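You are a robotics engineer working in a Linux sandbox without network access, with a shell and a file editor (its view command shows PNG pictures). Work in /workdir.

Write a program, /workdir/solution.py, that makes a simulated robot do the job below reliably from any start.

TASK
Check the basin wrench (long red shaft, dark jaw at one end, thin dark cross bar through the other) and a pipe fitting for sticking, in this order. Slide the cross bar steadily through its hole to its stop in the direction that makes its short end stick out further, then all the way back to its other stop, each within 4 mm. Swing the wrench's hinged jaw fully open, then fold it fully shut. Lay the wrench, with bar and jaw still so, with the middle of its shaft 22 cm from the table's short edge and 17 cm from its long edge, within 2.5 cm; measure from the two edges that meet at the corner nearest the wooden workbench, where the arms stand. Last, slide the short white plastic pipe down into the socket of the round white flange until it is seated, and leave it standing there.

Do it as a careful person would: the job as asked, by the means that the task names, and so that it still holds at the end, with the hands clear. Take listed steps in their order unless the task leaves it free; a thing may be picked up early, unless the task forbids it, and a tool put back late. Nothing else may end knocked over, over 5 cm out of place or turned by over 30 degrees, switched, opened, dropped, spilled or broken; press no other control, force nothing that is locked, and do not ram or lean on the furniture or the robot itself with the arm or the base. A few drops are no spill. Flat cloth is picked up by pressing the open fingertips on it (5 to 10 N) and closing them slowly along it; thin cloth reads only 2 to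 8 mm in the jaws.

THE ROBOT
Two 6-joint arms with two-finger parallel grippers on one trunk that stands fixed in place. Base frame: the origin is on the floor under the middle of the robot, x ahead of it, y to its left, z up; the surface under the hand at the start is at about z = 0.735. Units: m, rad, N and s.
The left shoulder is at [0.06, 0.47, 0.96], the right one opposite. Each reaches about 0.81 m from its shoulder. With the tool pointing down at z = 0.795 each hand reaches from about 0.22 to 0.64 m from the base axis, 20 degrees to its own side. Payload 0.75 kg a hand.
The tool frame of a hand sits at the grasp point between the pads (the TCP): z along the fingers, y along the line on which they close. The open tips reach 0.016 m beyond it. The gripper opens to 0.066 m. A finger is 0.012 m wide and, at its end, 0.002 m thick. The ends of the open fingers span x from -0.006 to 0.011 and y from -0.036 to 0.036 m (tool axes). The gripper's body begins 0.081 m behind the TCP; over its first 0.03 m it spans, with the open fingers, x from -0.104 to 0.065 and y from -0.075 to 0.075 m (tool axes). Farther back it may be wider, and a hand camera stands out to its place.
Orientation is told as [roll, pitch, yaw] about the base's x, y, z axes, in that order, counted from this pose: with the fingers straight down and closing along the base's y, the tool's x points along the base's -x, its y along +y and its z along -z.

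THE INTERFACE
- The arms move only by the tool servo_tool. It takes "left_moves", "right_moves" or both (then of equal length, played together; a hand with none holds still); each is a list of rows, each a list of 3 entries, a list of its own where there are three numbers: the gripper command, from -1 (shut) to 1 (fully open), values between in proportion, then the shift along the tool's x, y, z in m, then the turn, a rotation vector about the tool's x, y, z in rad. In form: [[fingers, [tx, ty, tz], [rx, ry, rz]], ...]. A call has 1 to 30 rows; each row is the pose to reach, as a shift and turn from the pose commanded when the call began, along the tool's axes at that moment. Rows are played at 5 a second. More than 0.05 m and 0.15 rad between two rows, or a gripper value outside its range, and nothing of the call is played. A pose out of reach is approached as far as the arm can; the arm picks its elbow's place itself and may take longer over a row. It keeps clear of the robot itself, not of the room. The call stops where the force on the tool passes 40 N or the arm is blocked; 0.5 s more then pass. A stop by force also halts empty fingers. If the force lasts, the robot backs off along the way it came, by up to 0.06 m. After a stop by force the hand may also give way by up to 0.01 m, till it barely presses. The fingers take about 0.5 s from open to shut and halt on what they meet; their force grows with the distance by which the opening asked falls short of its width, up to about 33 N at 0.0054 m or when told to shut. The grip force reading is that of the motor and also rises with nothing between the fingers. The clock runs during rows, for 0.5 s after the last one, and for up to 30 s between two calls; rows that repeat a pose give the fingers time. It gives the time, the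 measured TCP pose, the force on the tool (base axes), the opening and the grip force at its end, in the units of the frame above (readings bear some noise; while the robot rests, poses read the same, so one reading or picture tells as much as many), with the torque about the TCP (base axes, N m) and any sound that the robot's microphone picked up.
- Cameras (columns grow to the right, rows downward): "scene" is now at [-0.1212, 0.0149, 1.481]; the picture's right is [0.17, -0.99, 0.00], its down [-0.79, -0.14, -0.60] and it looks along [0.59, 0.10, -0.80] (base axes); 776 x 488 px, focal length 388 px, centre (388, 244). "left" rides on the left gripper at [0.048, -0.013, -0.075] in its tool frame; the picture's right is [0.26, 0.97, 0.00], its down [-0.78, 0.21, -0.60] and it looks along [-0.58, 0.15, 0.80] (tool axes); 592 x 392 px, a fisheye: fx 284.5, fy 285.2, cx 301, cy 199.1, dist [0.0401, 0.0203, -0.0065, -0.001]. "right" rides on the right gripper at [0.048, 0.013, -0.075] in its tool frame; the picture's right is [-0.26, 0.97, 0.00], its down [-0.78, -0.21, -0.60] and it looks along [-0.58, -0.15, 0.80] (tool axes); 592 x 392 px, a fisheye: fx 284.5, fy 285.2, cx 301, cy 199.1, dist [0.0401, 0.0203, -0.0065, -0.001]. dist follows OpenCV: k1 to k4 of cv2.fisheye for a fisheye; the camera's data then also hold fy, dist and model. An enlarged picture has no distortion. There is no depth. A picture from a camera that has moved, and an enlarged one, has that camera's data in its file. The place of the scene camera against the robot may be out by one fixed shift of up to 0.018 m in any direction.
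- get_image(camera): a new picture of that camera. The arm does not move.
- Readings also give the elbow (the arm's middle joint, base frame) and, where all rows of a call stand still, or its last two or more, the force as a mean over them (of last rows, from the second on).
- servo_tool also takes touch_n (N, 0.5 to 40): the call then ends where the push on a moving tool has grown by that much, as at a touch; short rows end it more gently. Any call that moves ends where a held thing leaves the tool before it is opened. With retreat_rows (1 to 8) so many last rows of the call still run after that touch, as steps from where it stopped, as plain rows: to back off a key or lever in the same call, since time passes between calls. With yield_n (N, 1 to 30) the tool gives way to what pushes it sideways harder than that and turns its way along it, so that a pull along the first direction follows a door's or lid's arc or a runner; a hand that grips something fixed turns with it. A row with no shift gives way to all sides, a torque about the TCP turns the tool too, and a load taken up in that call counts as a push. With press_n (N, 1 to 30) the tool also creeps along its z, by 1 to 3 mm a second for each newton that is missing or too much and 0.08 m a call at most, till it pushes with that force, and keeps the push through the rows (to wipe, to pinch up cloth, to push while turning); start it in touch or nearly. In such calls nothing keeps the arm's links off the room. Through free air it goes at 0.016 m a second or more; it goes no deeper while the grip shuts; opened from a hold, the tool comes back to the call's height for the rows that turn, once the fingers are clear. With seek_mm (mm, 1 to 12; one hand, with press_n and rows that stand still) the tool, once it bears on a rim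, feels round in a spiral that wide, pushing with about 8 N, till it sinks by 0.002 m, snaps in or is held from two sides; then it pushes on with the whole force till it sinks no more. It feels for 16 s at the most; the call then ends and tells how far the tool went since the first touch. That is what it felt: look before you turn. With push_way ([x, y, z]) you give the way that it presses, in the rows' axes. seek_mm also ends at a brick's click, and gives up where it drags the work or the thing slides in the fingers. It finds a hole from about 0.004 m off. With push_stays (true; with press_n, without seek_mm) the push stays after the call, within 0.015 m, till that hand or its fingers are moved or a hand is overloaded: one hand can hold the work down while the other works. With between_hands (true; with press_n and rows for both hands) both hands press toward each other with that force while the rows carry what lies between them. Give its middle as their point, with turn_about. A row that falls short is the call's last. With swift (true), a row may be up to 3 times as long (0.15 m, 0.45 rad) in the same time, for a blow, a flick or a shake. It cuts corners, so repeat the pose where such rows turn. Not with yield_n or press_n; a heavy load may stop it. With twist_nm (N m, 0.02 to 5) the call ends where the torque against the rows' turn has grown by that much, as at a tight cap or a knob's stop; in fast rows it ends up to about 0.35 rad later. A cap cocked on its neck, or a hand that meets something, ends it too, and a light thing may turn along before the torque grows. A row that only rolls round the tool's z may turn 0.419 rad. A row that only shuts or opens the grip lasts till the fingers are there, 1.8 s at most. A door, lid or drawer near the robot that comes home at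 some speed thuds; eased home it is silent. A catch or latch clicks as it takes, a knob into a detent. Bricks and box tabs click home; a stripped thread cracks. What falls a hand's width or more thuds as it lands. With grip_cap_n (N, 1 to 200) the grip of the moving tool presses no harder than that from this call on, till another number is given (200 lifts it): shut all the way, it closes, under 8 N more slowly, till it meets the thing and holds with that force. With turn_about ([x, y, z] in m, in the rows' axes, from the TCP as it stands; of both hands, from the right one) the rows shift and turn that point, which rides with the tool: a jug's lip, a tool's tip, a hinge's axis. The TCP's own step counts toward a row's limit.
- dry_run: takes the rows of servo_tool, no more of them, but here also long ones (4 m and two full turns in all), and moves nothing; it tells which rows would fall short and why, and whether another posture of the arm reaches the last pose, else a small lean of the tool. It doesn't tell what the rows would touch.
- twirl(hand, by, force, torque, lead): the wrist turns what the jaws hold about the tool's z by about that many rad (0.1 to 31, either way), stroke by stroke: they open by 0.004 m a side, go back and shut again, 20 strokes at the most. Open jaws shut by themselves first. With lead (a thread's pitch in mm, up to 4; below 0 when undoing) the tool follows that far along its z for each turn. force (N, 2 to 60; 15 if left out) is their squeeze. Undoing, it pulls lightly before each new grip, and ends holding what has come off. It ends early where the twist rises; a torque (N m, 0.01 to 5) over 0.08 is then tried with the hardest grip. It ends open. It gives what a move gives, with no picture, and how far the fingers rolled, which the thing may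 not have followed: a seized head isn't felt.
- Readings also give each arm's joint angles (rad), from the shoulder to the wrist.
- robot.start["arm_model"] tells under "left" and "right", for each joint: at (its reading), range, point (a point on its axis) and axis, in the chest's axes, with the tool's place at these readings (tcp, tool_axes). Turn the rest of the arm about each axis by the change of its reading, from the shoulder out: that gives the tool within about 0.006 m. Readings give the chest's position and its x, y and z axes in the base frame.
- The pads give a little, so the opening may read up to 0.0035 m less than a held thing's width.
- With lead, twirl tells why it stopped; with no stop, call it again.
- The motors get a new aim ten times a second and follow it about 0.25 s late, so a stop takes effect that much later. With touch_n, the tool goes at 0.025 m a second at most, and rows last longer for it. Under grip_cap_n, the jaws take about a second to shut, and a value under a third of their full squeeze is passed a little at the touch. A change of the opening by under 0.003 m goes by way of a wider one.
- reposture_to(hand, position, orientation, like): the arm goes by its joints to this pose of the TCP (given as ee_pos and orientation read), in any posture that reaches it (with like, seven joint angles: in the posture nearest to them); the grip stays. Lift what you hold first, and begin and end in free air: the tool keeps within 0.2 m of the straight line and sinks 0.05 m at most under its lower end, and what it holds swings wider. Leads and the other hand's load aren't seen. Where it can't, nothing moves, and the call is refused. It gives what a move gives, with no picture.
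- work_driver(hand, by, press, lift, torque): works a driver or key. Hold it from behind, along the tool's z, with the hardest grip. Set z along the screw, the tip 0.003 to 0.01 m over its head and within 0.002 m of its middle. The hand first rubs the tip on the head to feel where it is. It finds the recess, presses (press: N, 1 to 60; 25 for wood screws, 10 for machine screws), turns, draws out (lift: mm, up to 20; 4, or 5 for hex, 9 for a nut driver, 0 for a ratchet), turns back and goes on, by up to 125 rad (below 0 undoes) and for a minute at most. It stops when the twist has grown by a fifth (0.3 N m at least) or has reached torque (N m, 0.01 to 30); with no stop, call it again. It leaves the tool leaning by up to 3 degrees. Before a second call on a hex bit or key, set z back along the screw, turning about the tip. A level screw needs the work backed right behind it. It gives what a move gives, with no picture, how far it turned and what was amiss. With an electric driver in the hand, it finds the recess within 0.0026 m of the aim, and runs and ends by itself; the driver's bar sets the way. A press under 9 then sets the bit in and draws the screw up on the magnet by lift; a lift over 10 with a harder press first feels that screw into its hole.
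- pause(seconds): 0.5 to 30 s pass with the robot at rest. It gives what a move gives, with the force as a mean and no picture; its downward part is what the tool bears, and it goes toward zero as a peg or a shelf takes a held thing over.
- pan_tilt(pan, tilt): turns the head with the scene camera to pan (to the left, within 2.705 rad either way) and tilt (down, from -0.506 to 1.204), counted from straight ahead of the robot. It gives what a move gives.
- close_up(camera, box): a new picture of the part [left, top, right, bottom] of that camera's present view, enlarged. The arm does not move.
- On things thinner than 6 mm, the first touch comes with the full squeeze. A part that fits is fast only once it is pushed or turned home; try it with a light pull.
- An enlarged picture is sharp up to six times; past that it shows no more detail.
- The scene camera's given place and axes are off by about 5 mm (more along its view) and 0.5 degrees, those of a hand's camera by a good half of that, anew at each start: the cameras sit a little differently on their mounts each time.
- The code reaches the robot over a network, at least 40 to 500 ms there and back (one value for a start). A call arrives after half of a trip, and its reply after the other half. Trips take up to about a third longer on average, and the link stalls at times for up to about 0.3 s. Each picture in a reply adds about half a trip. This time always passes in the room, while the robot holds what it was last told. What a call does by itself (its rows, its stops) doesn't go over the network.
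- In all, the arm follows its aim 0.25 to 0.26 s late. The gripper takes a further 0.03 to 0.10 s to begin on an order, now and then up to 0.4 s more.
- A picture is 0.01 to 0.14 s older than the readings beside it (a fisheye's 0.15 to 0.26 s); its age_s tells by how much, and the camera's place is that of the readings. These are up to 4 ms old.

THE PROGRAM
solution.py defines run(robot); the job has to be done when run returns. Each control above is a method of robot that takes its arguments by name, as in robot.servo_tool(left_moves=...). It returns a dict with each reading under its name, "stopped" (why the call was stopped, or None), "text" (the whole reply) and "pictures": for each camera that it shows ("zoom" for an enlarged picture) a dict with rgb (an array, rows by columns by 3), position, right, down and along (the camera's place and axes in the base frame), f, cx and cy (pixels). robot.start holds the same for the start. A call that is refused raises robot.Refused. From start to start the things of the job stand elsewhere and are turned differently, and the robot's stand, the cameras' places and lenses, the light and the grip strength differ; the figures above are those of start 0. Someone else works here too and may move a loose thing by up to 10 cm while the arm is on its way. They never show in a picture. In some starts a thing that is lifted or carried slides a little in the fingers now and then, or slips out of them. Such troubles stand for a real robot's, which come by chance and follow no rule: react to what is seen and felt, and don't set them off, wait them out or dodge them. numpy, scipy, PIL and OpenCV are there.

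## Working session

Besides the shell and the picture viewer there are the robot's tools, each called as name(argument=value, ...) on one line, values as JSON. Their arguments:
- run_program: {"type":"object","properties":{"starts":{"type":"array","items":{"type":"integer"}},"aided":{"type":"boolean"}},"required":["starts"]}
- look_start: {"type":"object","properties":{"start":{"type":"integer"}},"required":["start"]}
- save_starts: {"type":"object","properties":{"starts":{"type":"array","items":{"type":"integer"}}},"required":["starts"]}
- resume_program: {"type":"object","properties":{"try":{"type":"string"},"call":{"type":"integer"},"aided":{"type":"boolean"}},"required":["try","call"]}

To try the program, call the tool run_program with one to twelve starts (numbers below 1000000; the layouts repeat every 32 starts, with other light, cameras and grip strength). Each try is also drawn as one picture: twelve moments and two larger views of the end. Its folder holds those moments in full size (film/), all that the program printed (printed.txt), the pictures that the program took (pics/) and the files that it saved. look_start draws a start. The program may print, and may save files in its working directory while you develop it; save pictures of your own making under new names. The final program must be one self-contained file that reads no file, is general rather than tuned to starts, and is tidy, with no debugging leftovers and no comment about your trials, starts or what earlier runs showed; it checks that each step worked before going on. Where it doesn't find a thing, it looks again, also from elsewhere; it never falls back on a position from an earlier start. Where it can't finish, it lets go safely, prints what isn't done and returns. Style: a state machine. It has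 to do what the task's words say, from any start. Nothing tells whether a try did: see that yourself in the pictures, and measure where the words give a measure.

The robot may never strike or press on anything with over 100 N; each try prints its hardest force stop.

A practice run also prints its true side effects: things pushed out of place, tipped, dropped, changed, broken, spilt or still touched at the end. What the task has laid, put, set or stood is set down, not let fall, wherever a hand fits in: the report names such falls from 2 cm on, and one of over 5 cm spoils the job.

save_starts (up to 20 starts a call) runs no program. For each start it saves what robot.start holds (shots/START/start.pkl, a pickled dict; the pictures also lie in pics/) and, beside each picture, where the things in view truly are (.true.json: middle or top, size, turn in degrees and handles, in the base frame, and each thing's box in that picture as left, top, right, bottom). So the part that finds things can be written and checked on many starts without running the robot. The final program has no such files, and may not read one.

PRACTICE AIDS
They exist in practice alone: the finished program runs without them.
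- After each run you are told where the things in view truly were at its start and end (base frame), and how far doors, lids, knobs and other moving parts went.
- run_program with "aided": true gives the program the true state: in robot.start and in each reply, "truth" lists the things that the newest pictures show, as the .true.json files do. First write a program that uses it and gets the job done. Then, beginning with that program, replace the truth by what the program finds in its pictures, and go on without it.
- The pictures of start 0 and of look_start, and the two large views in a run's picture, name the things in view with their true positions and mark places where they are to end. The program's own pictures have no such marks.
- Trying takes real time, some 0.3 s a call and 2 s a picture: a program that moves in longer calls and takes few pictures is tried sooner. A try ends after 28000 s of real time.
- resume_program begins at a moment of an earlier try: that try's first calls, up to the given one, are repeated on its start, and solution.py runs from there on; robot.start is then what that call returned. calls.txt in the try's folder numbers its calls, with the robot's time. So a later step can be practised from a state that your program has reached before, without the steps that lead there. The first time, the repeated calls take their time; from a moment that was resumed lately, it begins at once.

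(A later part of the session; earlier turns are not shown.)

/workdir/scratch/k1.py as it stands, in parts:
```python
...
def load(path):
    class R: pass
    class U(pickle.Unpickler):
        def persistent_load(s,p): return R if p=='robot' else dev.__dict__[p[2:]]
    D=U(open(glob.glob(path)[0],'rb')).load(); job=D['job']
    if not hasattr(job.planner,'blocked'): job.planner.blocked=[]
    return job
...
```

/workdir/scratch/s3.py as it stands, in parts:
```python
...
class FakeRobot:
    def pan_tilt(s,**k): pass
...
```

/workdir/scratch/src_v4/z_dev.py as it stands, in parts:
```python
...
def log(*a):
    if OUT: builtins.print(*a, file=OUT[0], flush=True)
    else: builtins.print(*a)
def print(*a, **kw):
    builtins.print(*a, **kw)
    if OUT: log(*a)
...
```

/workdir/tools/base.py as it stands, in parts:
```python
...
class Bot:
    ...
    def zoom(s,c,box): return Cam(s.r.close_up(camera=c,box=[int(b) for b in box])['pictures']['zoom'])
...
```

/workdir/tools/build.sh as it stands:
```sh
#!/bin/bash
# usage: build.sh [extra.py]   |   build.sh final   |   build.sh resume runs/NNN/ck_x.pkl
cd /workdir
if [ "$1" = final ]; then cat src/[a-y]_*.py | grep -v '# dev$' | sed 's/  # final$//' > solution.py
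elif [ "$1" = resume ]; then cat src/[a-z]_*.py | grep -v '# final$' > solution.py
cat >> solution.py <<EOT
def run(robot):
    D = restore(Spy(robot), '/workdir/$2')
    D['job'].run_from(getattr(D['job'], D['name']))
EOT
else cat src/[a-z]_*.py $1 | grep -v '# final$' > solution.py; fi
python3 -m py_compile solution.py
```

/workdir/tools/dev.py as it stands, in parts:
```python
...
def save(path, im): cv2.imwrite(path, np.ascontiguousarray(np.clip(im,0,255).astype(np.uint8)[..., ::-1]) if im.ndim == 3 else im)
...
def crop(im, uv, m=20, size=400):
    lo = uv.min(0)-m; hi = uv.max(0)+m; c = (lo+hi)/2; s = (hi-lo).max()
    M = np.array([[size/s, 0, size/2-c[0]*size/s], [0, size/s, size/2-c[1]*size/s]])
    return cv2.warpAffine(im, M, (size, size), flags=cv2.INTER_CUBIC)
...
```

View /workdir/scratch/cmp13b.png

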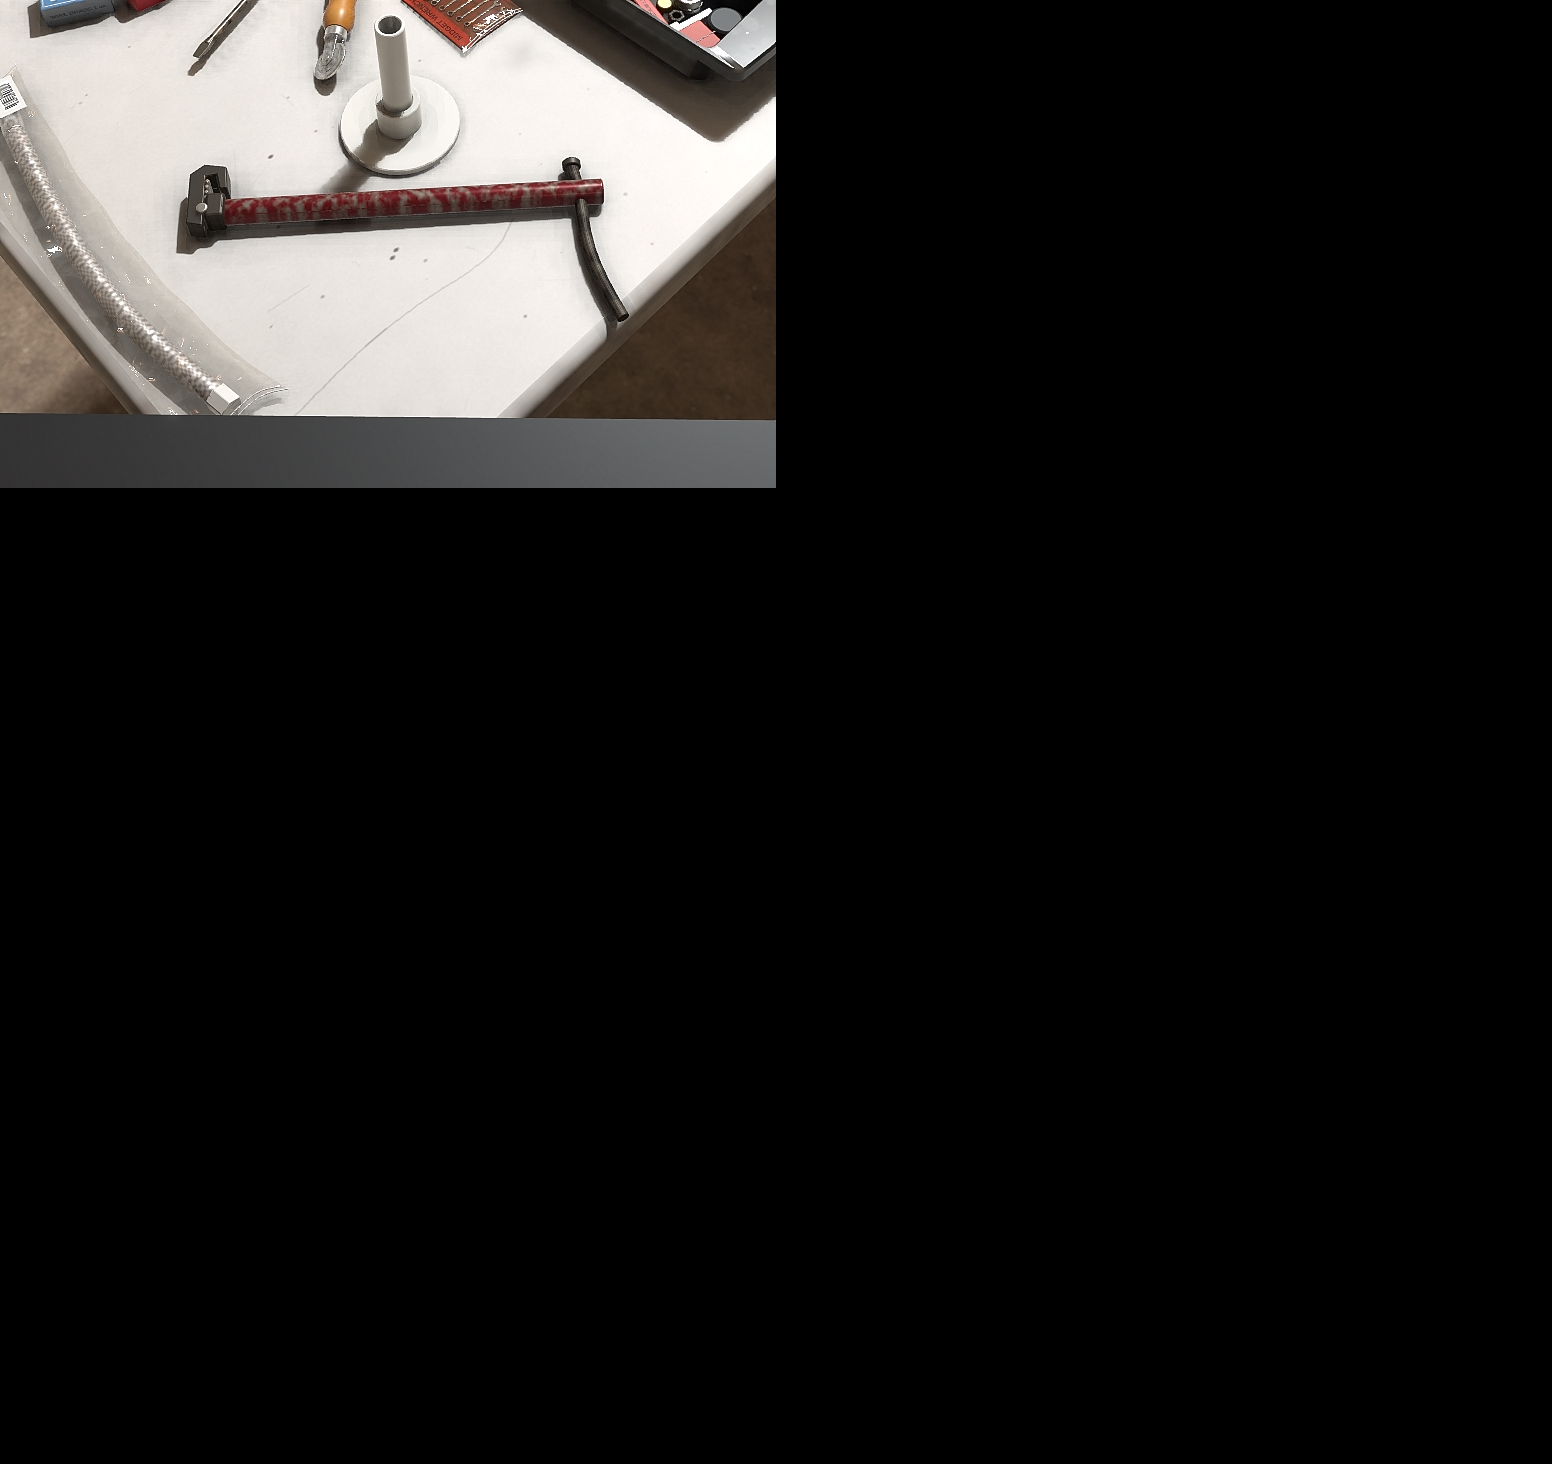

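```bash
cd /workdir; python3 -c "
from PIL import Image
import glob, json
for f in sorted(glob.glob('runs/035_start13/pics/*_zoom.json')):
    j=json.load(open(f))
    if j['position'][2]>1.4: print(f[-13:], round(j['f']), round(j['cx']), round(j['cy']), end=' | ')
"
```

```text
005_zoom.json 295 388 244 | 006_zoom.json 983 386 109 | 007_zoom.json 983 0 109 | 008_zoom.json 983 776 111 | 009_zoom.json 1180 534 -12 | 011_zoom.json 1210 540 -16 | 013_zoom.json 4720 748 -220 | 036_zoom.json 1210 540 -16 | 038_zoom.json 4720 748 -220 | 039_zoom.json 1210 540 -16 | 041_zoom.json 4720 748 -220 | 064_zoom.json 1210 540 -16 | 066_zoom.json 4720 748 -220 | 067_zoom.json 1000 386 97 | 068_zoom.json 1000 0 97 | 069_zoom.json 1000 776 97 | 070_zoom.json 1210 540 -16 | 071_zoom.json 4720 748 -220 | 073_zoom.json 2823 182 -48 | 165_zoom.json 1274 509 13 | 177_zoom.json 1000 386 97 | 178_zoom.json 1000 0 97 | 179_zoom.json 1000 776 97 | 180_zoom.json 1263 506 17 | 181_zoom.json 4720 748 -220 | 182_zoom.json 2823 173 -48 | 241_zoom.json 1000 386 97 | 242_zoom.json 1000 0 97 | 243_zoom.json 1000 776 97 | 244_zoom.json 1263 516 17 | 245_zoom.json 4720 764 -204 | 247_zoom.json 2000 557 34 | 248_zoom.json 2823 178 -38 | 284_zoom.json 1000 386 97 | 285_zoom.json 1000 0 97 | 286_zoom.json 1000 776 97 | 287_zoom.json 1263 514 17 | 288_zoom.json 4720 764 -204 | 289_zoom.json 2028 567 41 | 290_zoom.json 2823 182 -38 | 323_zoom.json 2057 573 42 | 324_zoom.json 1263 508 17 | 
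```

```bash
cd /workdir; python3 -c "
from PIL import Image
fs=['007','068','178','242','285']
im=Image.new('RGB',(2*776,3*300))
for k,f in enumerate(fs): im.paste(Image.open('runs/035_start13/pics/%s_zoom.png'%f).crop((0,0,776,300)),((k%2)*776,(k//2)*300))
a=Image.open('runs/035_start13/film/11_648s.png').crop((280,70,480,230)).resize((375,300),Image.LANCZOS)
im.paste(a,(776,600))
im.save('scratch/cmp13b.png')
"
```

```text
(no output)
```

View /workdir/scratch/cmp13b.png

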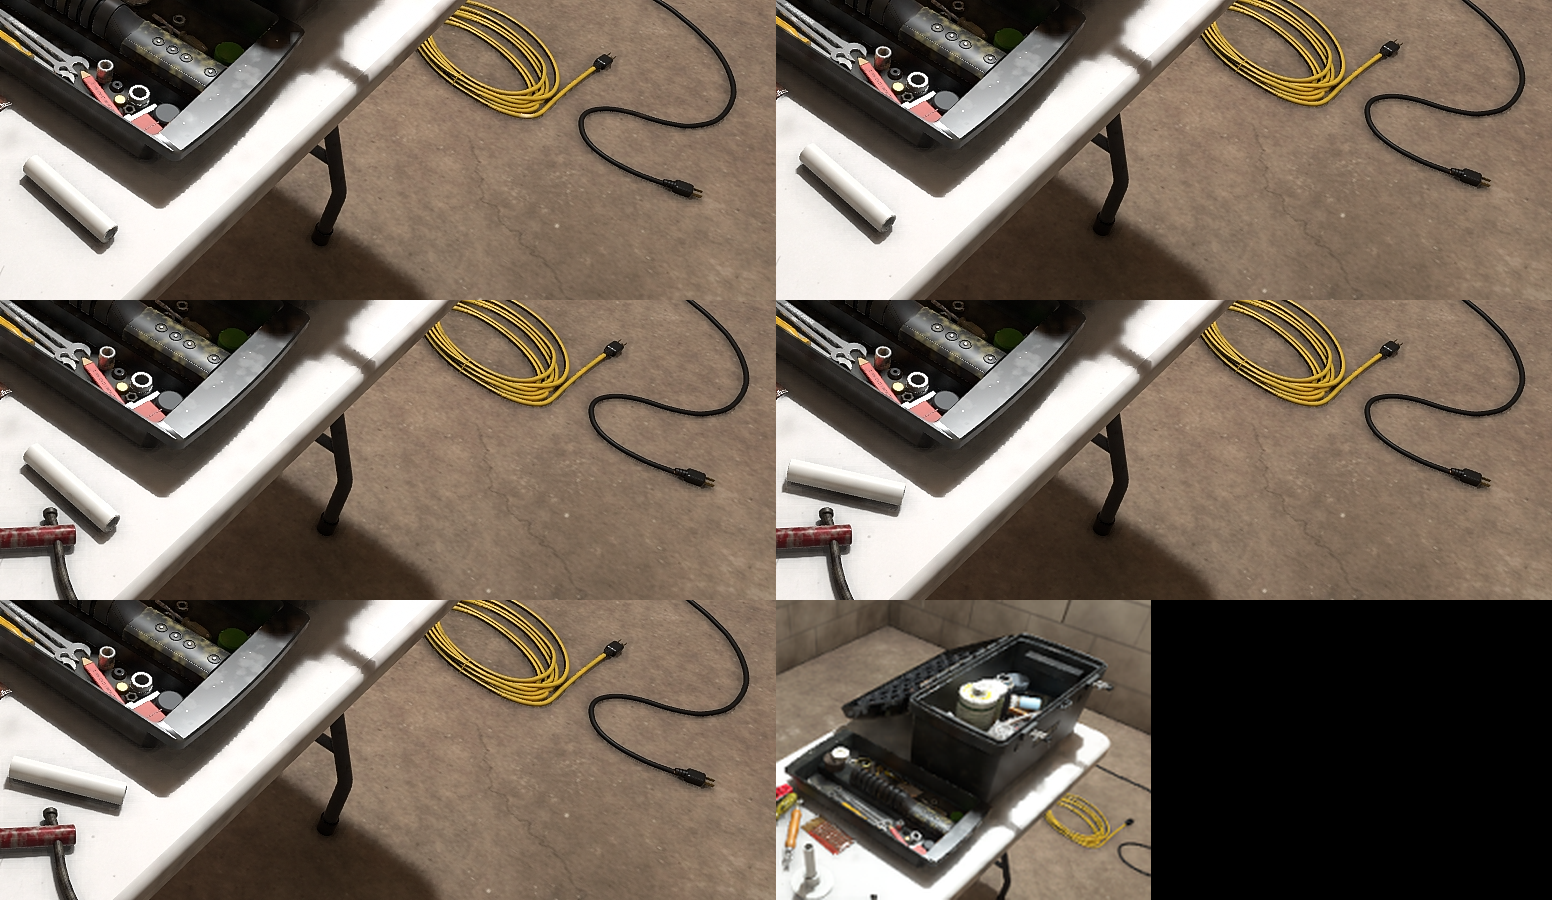

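```bash
cd /workdir; grep -l -i emery -r shots start0 runs --include=*.json --include=*.txt 2>/dev/null | head; python3 - <<'E'
import json,glob,collections
c=collections.Counter()
for f in glob.glob('shots/*/**/*.true.json',recursive=True):
    for t in json.load(open(f)) if isinstance(json.load(open(f)),list) else json.load(open(f)).get('things',[]):
        c[t['name']]+=1
print(c)
E
cat runs/035_start13/calls.txt | tail -3
```

```text
Counter({'wrench cross bar': 96, 'wrench jaw': 96, 'basin wrench': 96, 'white pipe stub': 96, 'socket flange': 96, 'bagged supply tube': 93, 'large roller wheel': 90, 'rubber eraser block': 87, 'rubber stopper': 81, 'brad box': 75, 'square key': 75, 'steel coupler': 66, 'carpenter pencil': 66, 'brass slug': 51, 'spline roller': 48, 'rubber washer': 48, 'midget wrench pouch': 45, 'solder spool': 42, 'large socket': 36, 'torpedo level': 33, 'dark nut': 30, 'large screwdriver': 12, 'bagged drain plug': 12, 'folding table': 6, 'amber screwdriver': 3, 'left tool box latch': 3, 'green cap': 3, 'wooden dowel': 3, 'pocket screwdriver': 3})
280 646.5 s servo_tool
281 646.8 s close_up
282 647.4 s close_up
```

```bash
cd /workdir; python3 -c "
from PIL import Image
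import glob
fs=sorted(glob.glob('runs/035_start13/film/*.png'))[1:]
im=Image.new('RGB',(4*400,3*320))
for k,f in enumerate(fs): im.paste(Image.open(f).crop((280,70,480,230)).resize((400,320),Image.LANCZOS),((k%4)*400,(k//4)*320))
im.save('scratch/cmp13c.png')
"
```

```text
(no output)
```

View /workdir/scratch/cmp13c.png

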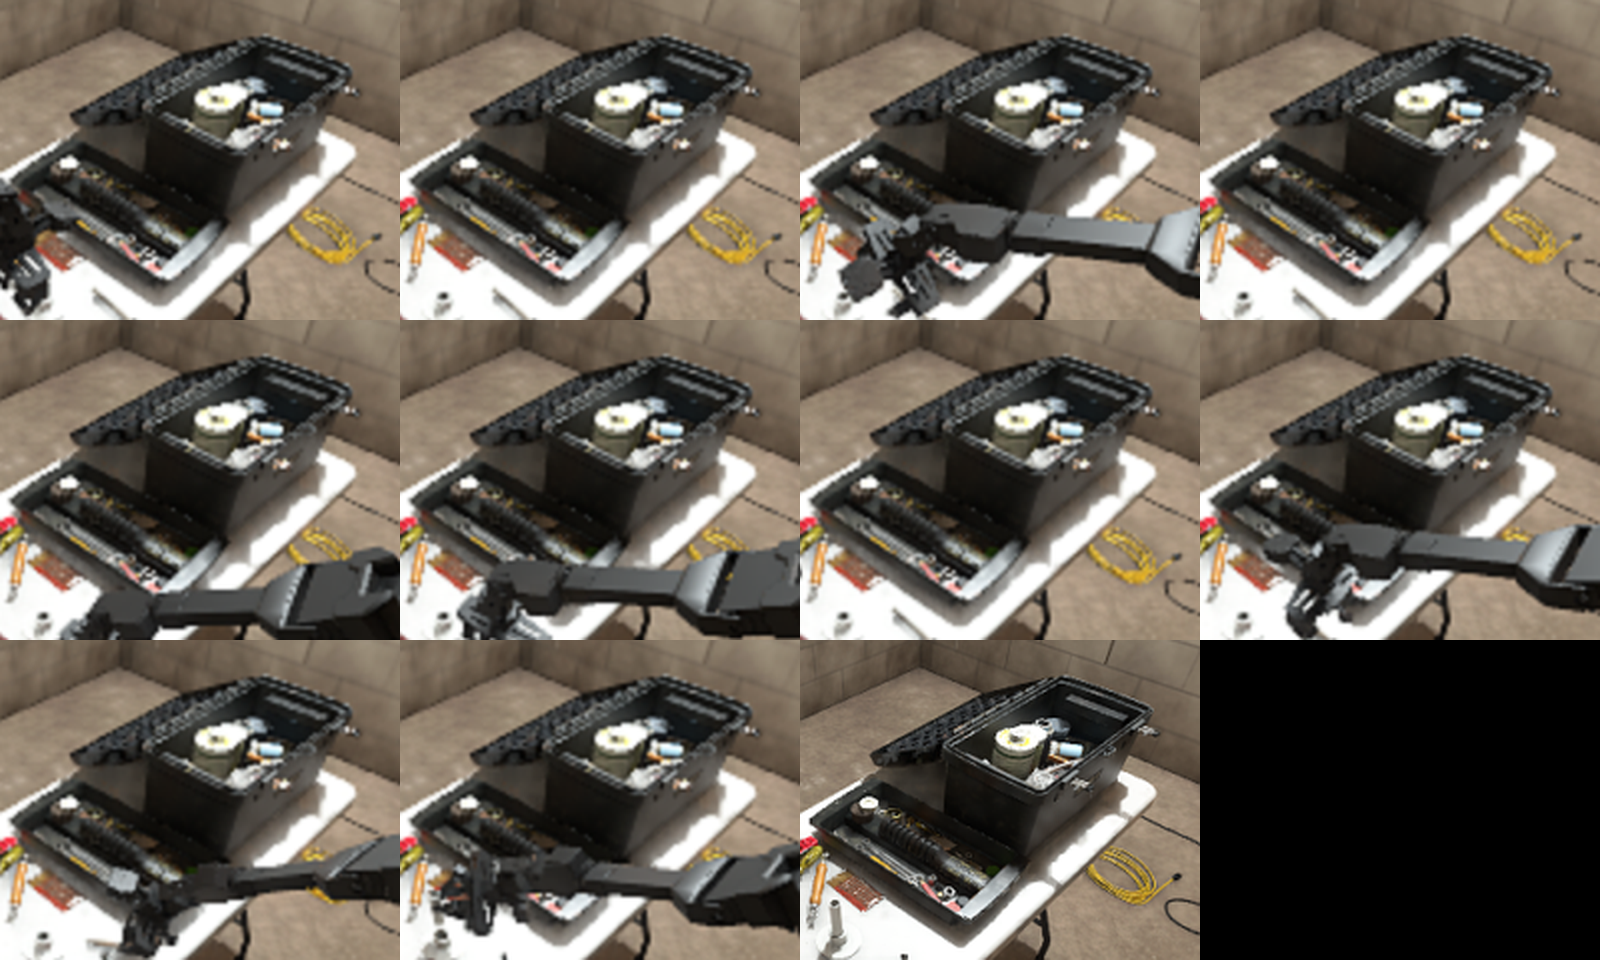

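```bash
cd /workdir; cat > scratch/idle.py <<'E'
def run(robot):
    robot.pan_tilt(pan=0.0, tilt=0.85)
    robot.close_up(camera='scene', box=[400, 80, 570, 200])
    for k in range(24):
        robot.pause(seconds=30)
        if k % 4 == 3: robot.close_up(camera='scene', box=[400, 80, 570, 200])
E
tools/build.sh scratch/idle.py
```

```text
(no output)
```

run_program(starts=[13], aided=true)

```text
start 13: the program ran to its end; ended at 746 s after 32 calls; force stops 0; side effects: none; picture: runs/040_start13/film.png
truly, at the start (base frame, m): wrench cross bar middle [0.231, 0.023, 0.744], slid to 0.008 (shut 0.0, open 0.03); wrench jaw middle [0.45, 0.19, 0.746], turned to 0.2 degrees (shut 0.0, open 60.0); basin wrench middle [0.342, 0.094, 0.745], turned 46.0 degrees; white pipe stub middle [0.438, -0.064, 0.746], turned -138.0 degrees; socket flange middle [0.438, 0.071, 0.751], turned 30.0 degrees; brad box middle [0.569, 0.353, 0.746], turned 108.0 degrees; bagged supply tube middle [0.344, 0.286, 0.745], turned 43.0 degrees; solder spool middle [0.645, 0.325, 0.756], turned 5.0 degrees; large roller wheel middle [0.501, 0.14, 0.747], turned to 0.7 degrees (shut 0.0, open 360.0); torpedo level middle [0.647, 0.234, 0.747], turned 136.0 degrees; spline roller middle [0.59, 0.135, 0.747], turned -3.0 degrees; square key middle [0.544, -0.14, 0.742], turned -56.0 degrees; rubber stopper middle [0.539, -0.167, 0.746], turned 45.0 degrees; bagged drain plug middle [0.73, 0.245, 0.775], turned -45.0 degrees; large screwdriver middle [0.604, 0.193, 0.748], turned 153.0 degrees; steel coupler middle [0.569, -0.141, 0.744], turned 45.0 degrees
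truly, at the end (base frame, m): wrench cross bar middle [0.231, 0.023, 0.744], slid to 0.008 (shut 0.0, open 0.03); wrench jaw middle [0.45, 0.19, 0.746], turned to 0.2 degrees (shut 0.0, open 60.0); basin wrench middle [0.342, 0.094, 0.745], turned 46.0 degrees; white pipe stub middle [0.438, -0.064, 0.746], turned -138.0 degrees; socket flange middle [0.438, 0.071, 0.751], turned 30.0 degrees; brad box middle [0.569, 0.353, 0.746], turned 108.0 degrees; bagged supply tube middle [0.344, 0.286, 0.745], turned 43.0 degrees; solder spool middle [0.645, 0.325, 0.756], turned 5.0 degrees; large roller wheel middle [0.501, 0.14, 0.747], turned to 0.7 degrees (shut 0.0, open 360.0); torpedo level middle [0.647, 0.234, 0.747], turned 136.0 degrees; spline roller middle [0.59, 0.135, 0.747], turned -3.0 degrees; square key middle [0.544, -0.14, 0.742], turned -56.0 degrees; rubber stopper middle [0.539, -0.167, 0.746], turned 45.0 degrees; bagged drain plug middle [0.73, 0.245, 0.775], turned -45.0 degrees; large screwdriver middle [0.604, 0.193, 0.748], turned 153.0 degrees; steel coupler middle [0.569, -0.141, 0.744], turned 45.0 degrees
truly, parts that move: wrench cross bar slides from 0 (shut) to 30 (open) mm: 8 at the start, 8 to 8 on the way, 8 at the end; wrench jaw turns from 0 (shut) to 60 (open) degrees: 0.2 at the start, 0.2 to 0.2 on the way, 0.2 at the end; large roller wheel turns from 0 (shut) to 360 (open) degrees: 0.7 at the start, 0.7 to 0.7 on the way, 0.7 at the end
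```

```bash
cd /workdir; tools/build.sh; python3 -c "
from PIL import Image
import glob
fs=sorted(glob.glob('runs/040_start13/pics/*zoom.png'))
print(fs)
a=Image.open(fs[0]); b=Image.open(fs[-1])
im=Image.new('RGB',(2*a.size[0],a.size[1])); im.paste(a,(0,0)); im.paste(b,(a.size[0],0))
im.save('scratch/cmp13d.png')
"; grep -v close_up runs/035_start13/trace.txt | grep -i -E "sound|thud|click|heard" | cut -c1-60,200-500 | head
```

```text
['runs/040_start13/pics/002_zoom.png', 'runs/040_start13/pics/011_zoom.png', 'runs/040_start13/pics/020_zoom.png', 'runs/040_start13/pics/029_zoom.png', 'runs/040_start13/pics/038_zoom.png', 'runs/040_start13/pics/046_zoom.png', 'runs/040_start13/pics/053_zoom.png']
```

View /workdir/scratch/cmp13d.png

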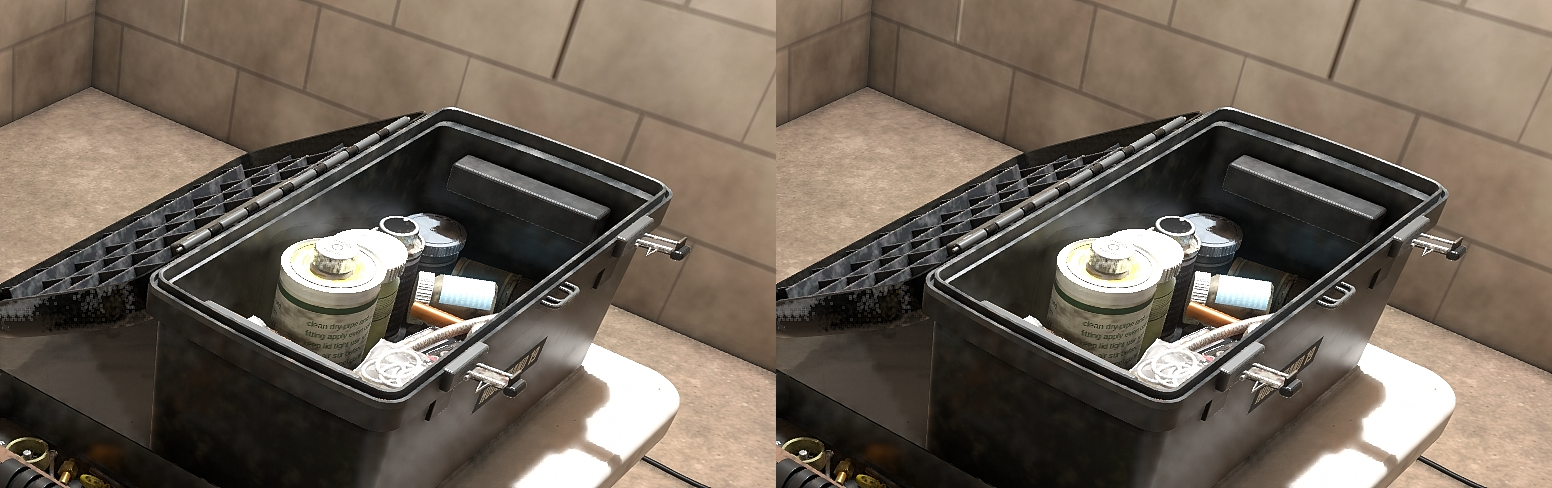

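```bash
cd /workdir; python3 - <<'E'
import cv2, numpy as np
def L(n): return cv2.imread('runs/035_start13/pics/%s_zoom.png'%n).astype(np.float32)
rows=[]
for seq in (['067','177','241','284'],['068','178','242','285'],['069','179','243','286']):
    row=[]
    for a,b in ((seq[0],seq[1]),(seq[1],seq[3])):
        A,B=L(a),L(b)
        d=np.abs(cv2.GaussianBlur(np.log(A+10)-np.log(B+10),(0,0),1.5)).max(2)
        im=(B*0.7+40).copy()
        im[d>0.25]=(0,0,255)
        row.append(im)
    rows.append(np.hstack(row))
cv2.imwrite('scratch/cmp13e.png',np.vstack(rows))
E
```

```text
[ WARN:0@0.549] global loadsave.cpp:1063 imwrite_ Unsupported depth image for selected encoder is fallbacked to CV_8U.
```

View /workdir/scratch/cmp13e.png

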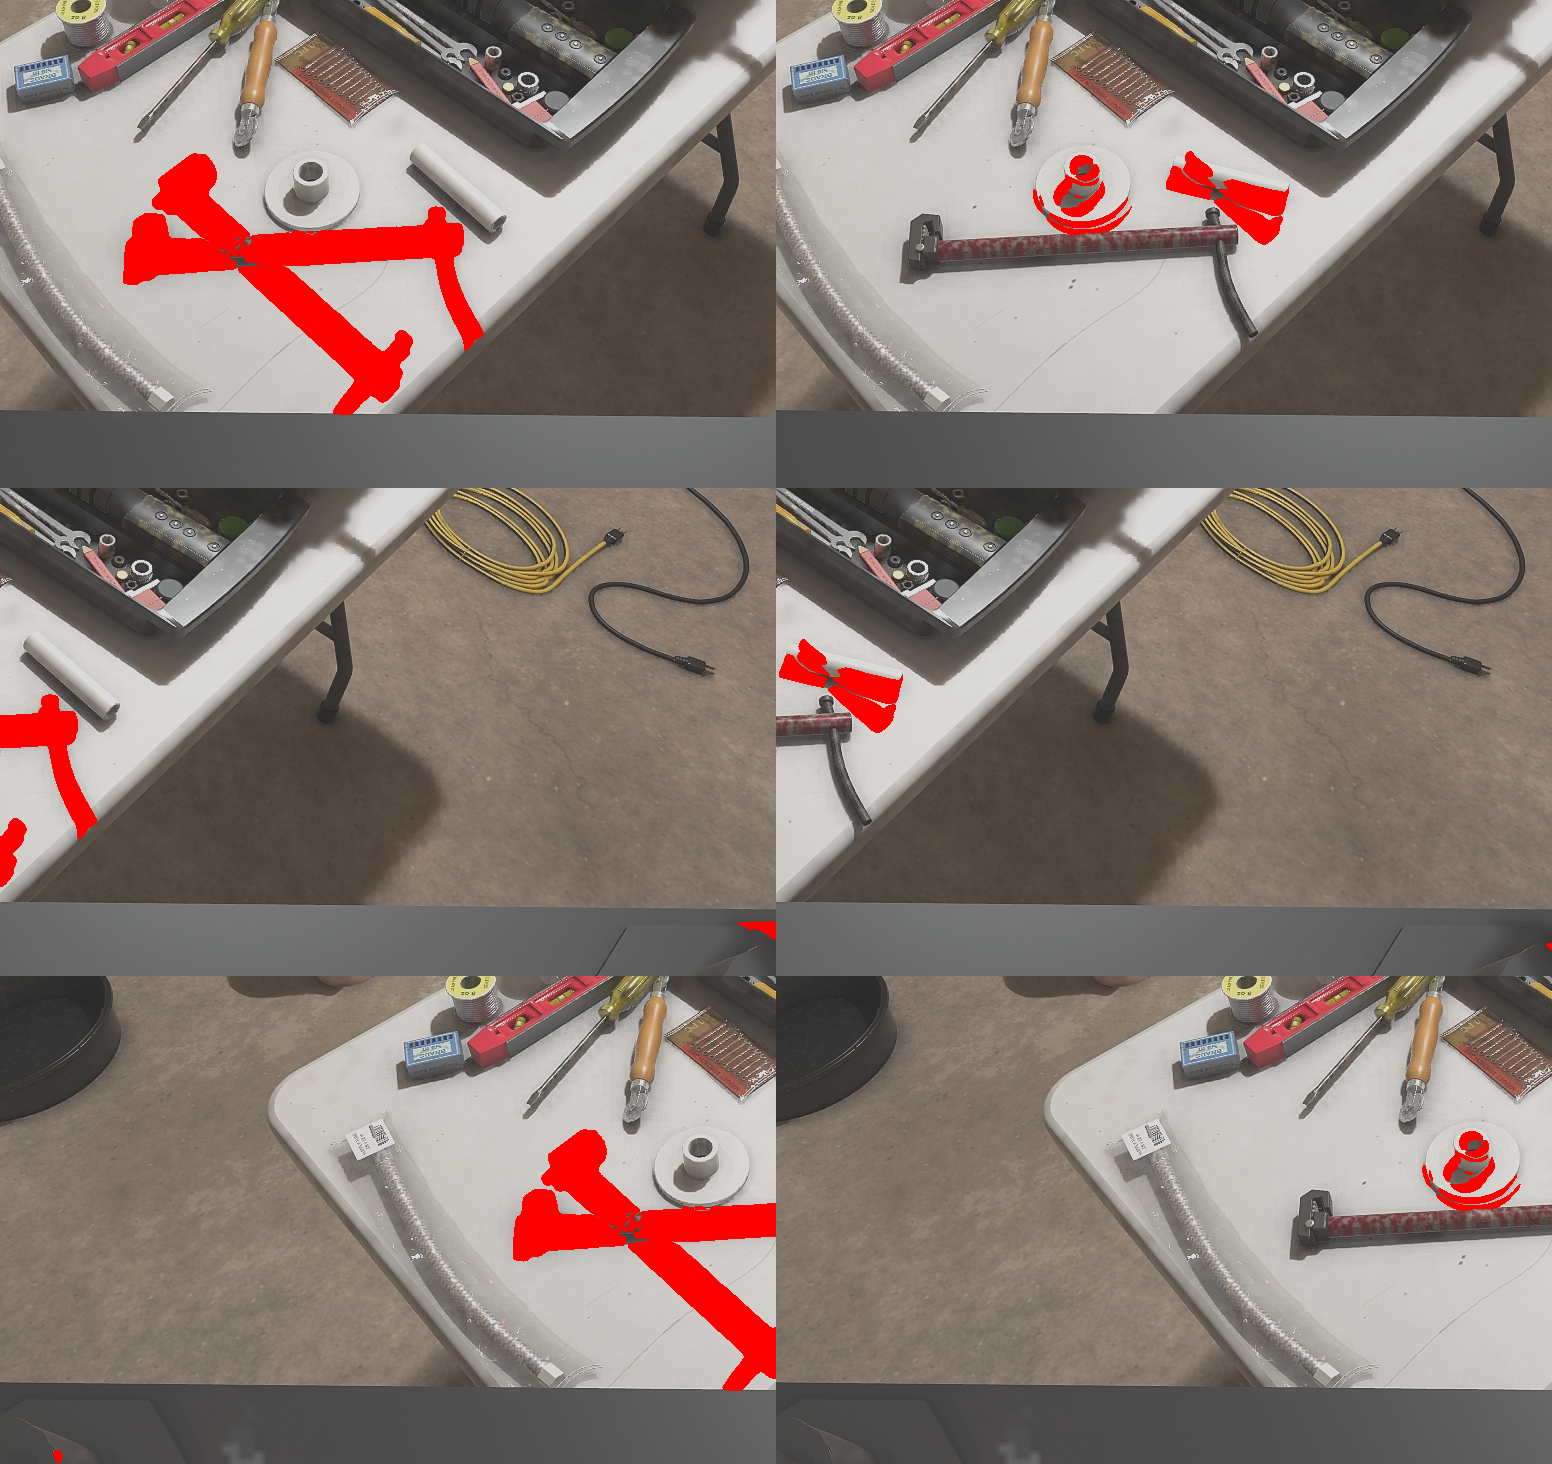

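```bash
cd /workdir; ls runs/040_start13/film; python3 - <<'E'
import cv2, numpy as np, glob
A=cv2.imread(sorted(glob.glob('runs/040_start13/film/*.png'))[-1]).astype(np.float32)
B=cv2.imread('runs/035_start13/film/11_648s.png').astype(np.float32)
d=np.abs(cv2.GaussianBlur(np.log(A+10)-np.log(B+10),(0,0),0.7)).max(2)
im=(B*0.7+40).copy(); im[d>0.25]=(0,0,255)
out=np.hstack([cv2.resize(x[60:300,170:490],None,fx=2.4,fy=2.4,interpolation=cv2.INTER_CUBIC) for x in (im,B)])
cv2.imwrite('scratch/cmp13f.png',out.clip(0,255).astype(np.uint8))
E
```

```text
00_0s.png
01_64s.png
02_126s.png
03_188s.png
04_250s.png
05_312s.png
06_374s.png
07_436s.png
08_498s.png
09_560s.png
10_653s.png
11_746s.png
```

View /workdir/scratch/cmp13f.png

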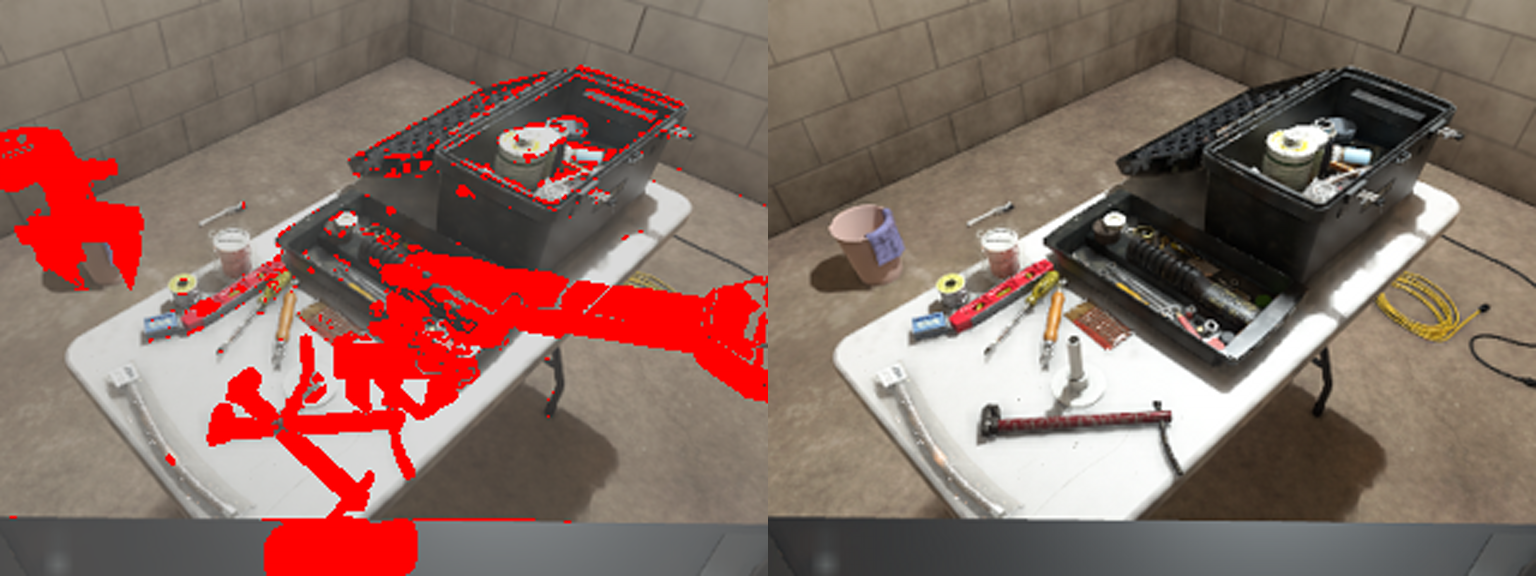

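```bash
cd /workdir; cat > scratch/noop.py <<'E'
def run(robot):
    robot.pause(seconds=1)
E
tools/build.sh scratch/noop.py
```

```text
(no output)
```

resume_program(try="035_start13", call=280, aided=true)

```text
start 13: the program ran to its end; ended at 641 s after 1 calls; force stops 0; side effects: emery strip tipped; emery strip was pushed out of place; picture: runs/041_start13/film.png
truly, at the start (base frame, m): wrench cross bar middle [0.231, 0.023, 0.744], slid to 0.008 (shut 0.0, open 0.03); wrench jaw middle [0.45, 0.19, 0.746], turned to 0.2 degrees (shut 0.0, open 60.0); basin wrench middle [0.342, 0.094, 0.745], turned 46.0 degrees; white pipe stub middle [0.438, -0.064, 0.746], turned -138.0 degrees; socket flange middle [0.438, 0.071, 0.751], turned 30.0 degrees; brad box middle [0.569, 0.353, 0.746], turned 108.0 degrees; bagged supply tube middle [0.344, 0.286, 0.745], turned 43.0 degrees; solder spool middle [0.645, 0.325, 0.756], turned 5.0 degrees; large roller wheel middle [0.501, 0.14, 0.747], turned to 0.7 degrees (shut 0.0, open 360.0); torpedo level middle [0.647, 0.234, 0.747], turned 136.0 degrees; spline roller middle [0.59, 0.135, 0.747], turned -3.0 degrees; square key middle [0.544, -0.14, 0.742], turned -56.0 degrees; rubber stopper middle [0.539, -0.167, 0.746], turned 45.0 degrees; bagged drain plug middle [0.73, 0.245, 0.775], turned -45.0 degrees; large screwdriver middle [0.604, 0.193, 0.748], turned 153.0 degrees; steel coupler middle [0.569, -0.141, 0.744], turned 45.0 degrees
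truly, at the end (base frame, m): wrench cross bar middle [0.347, -0.057, 0.744], slid to 0.0 (shut 0.0, open 0.03); wrench jaw middle [0.376, 0.218, 0.746], turned to 0.1 degrees (shut 0.0, open 60.0); basin wrench middle [0.375, 0.074, 0.745], turned 95.0 degrees; folding table top [0.742, -0.106, 0.735], turned -45.0 degrees; white pipe stub middle [0.446, 0.08, 0.796], turned 137.0 degrees; socket flange middle [0.446, 0.08, 0.751], turned 29.0 degrees; bagged supply tube middle [0.344, 0.286, 0.745], turned 43.0 degrees; left tool box latch middle [0.701, -0.408, 0.924], turned to 84.0 degrees (shut 0.0, open 100.0)
truly, parts that move: wrench cross bar slides from 0 (shut) to 30 (open) mm: 8 at the start, 0 to 8 on the way, 0 at the end; wrench jaw turns from 0 (shut) to 60 (open) degrees: 0.2 at the start, 0.1 to 0.2 on the way, 0.1 at the end; large roller wheel turns from 0 (shut) to 360 (open) degrees: 0.7 at the start, 0.7 to 0.7 on the way, 0.7 at the end; small roller wheel turns from 0 (shut) to 360 (open) degrees: 0.4 at the start, 0.4 to 0.4 on the way, 0.4 at the end; left tool box latch turns from 0 (shut) to 100 (open) degrees: 84 at the start, 84 to 84 on the way, 84 at the end
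```

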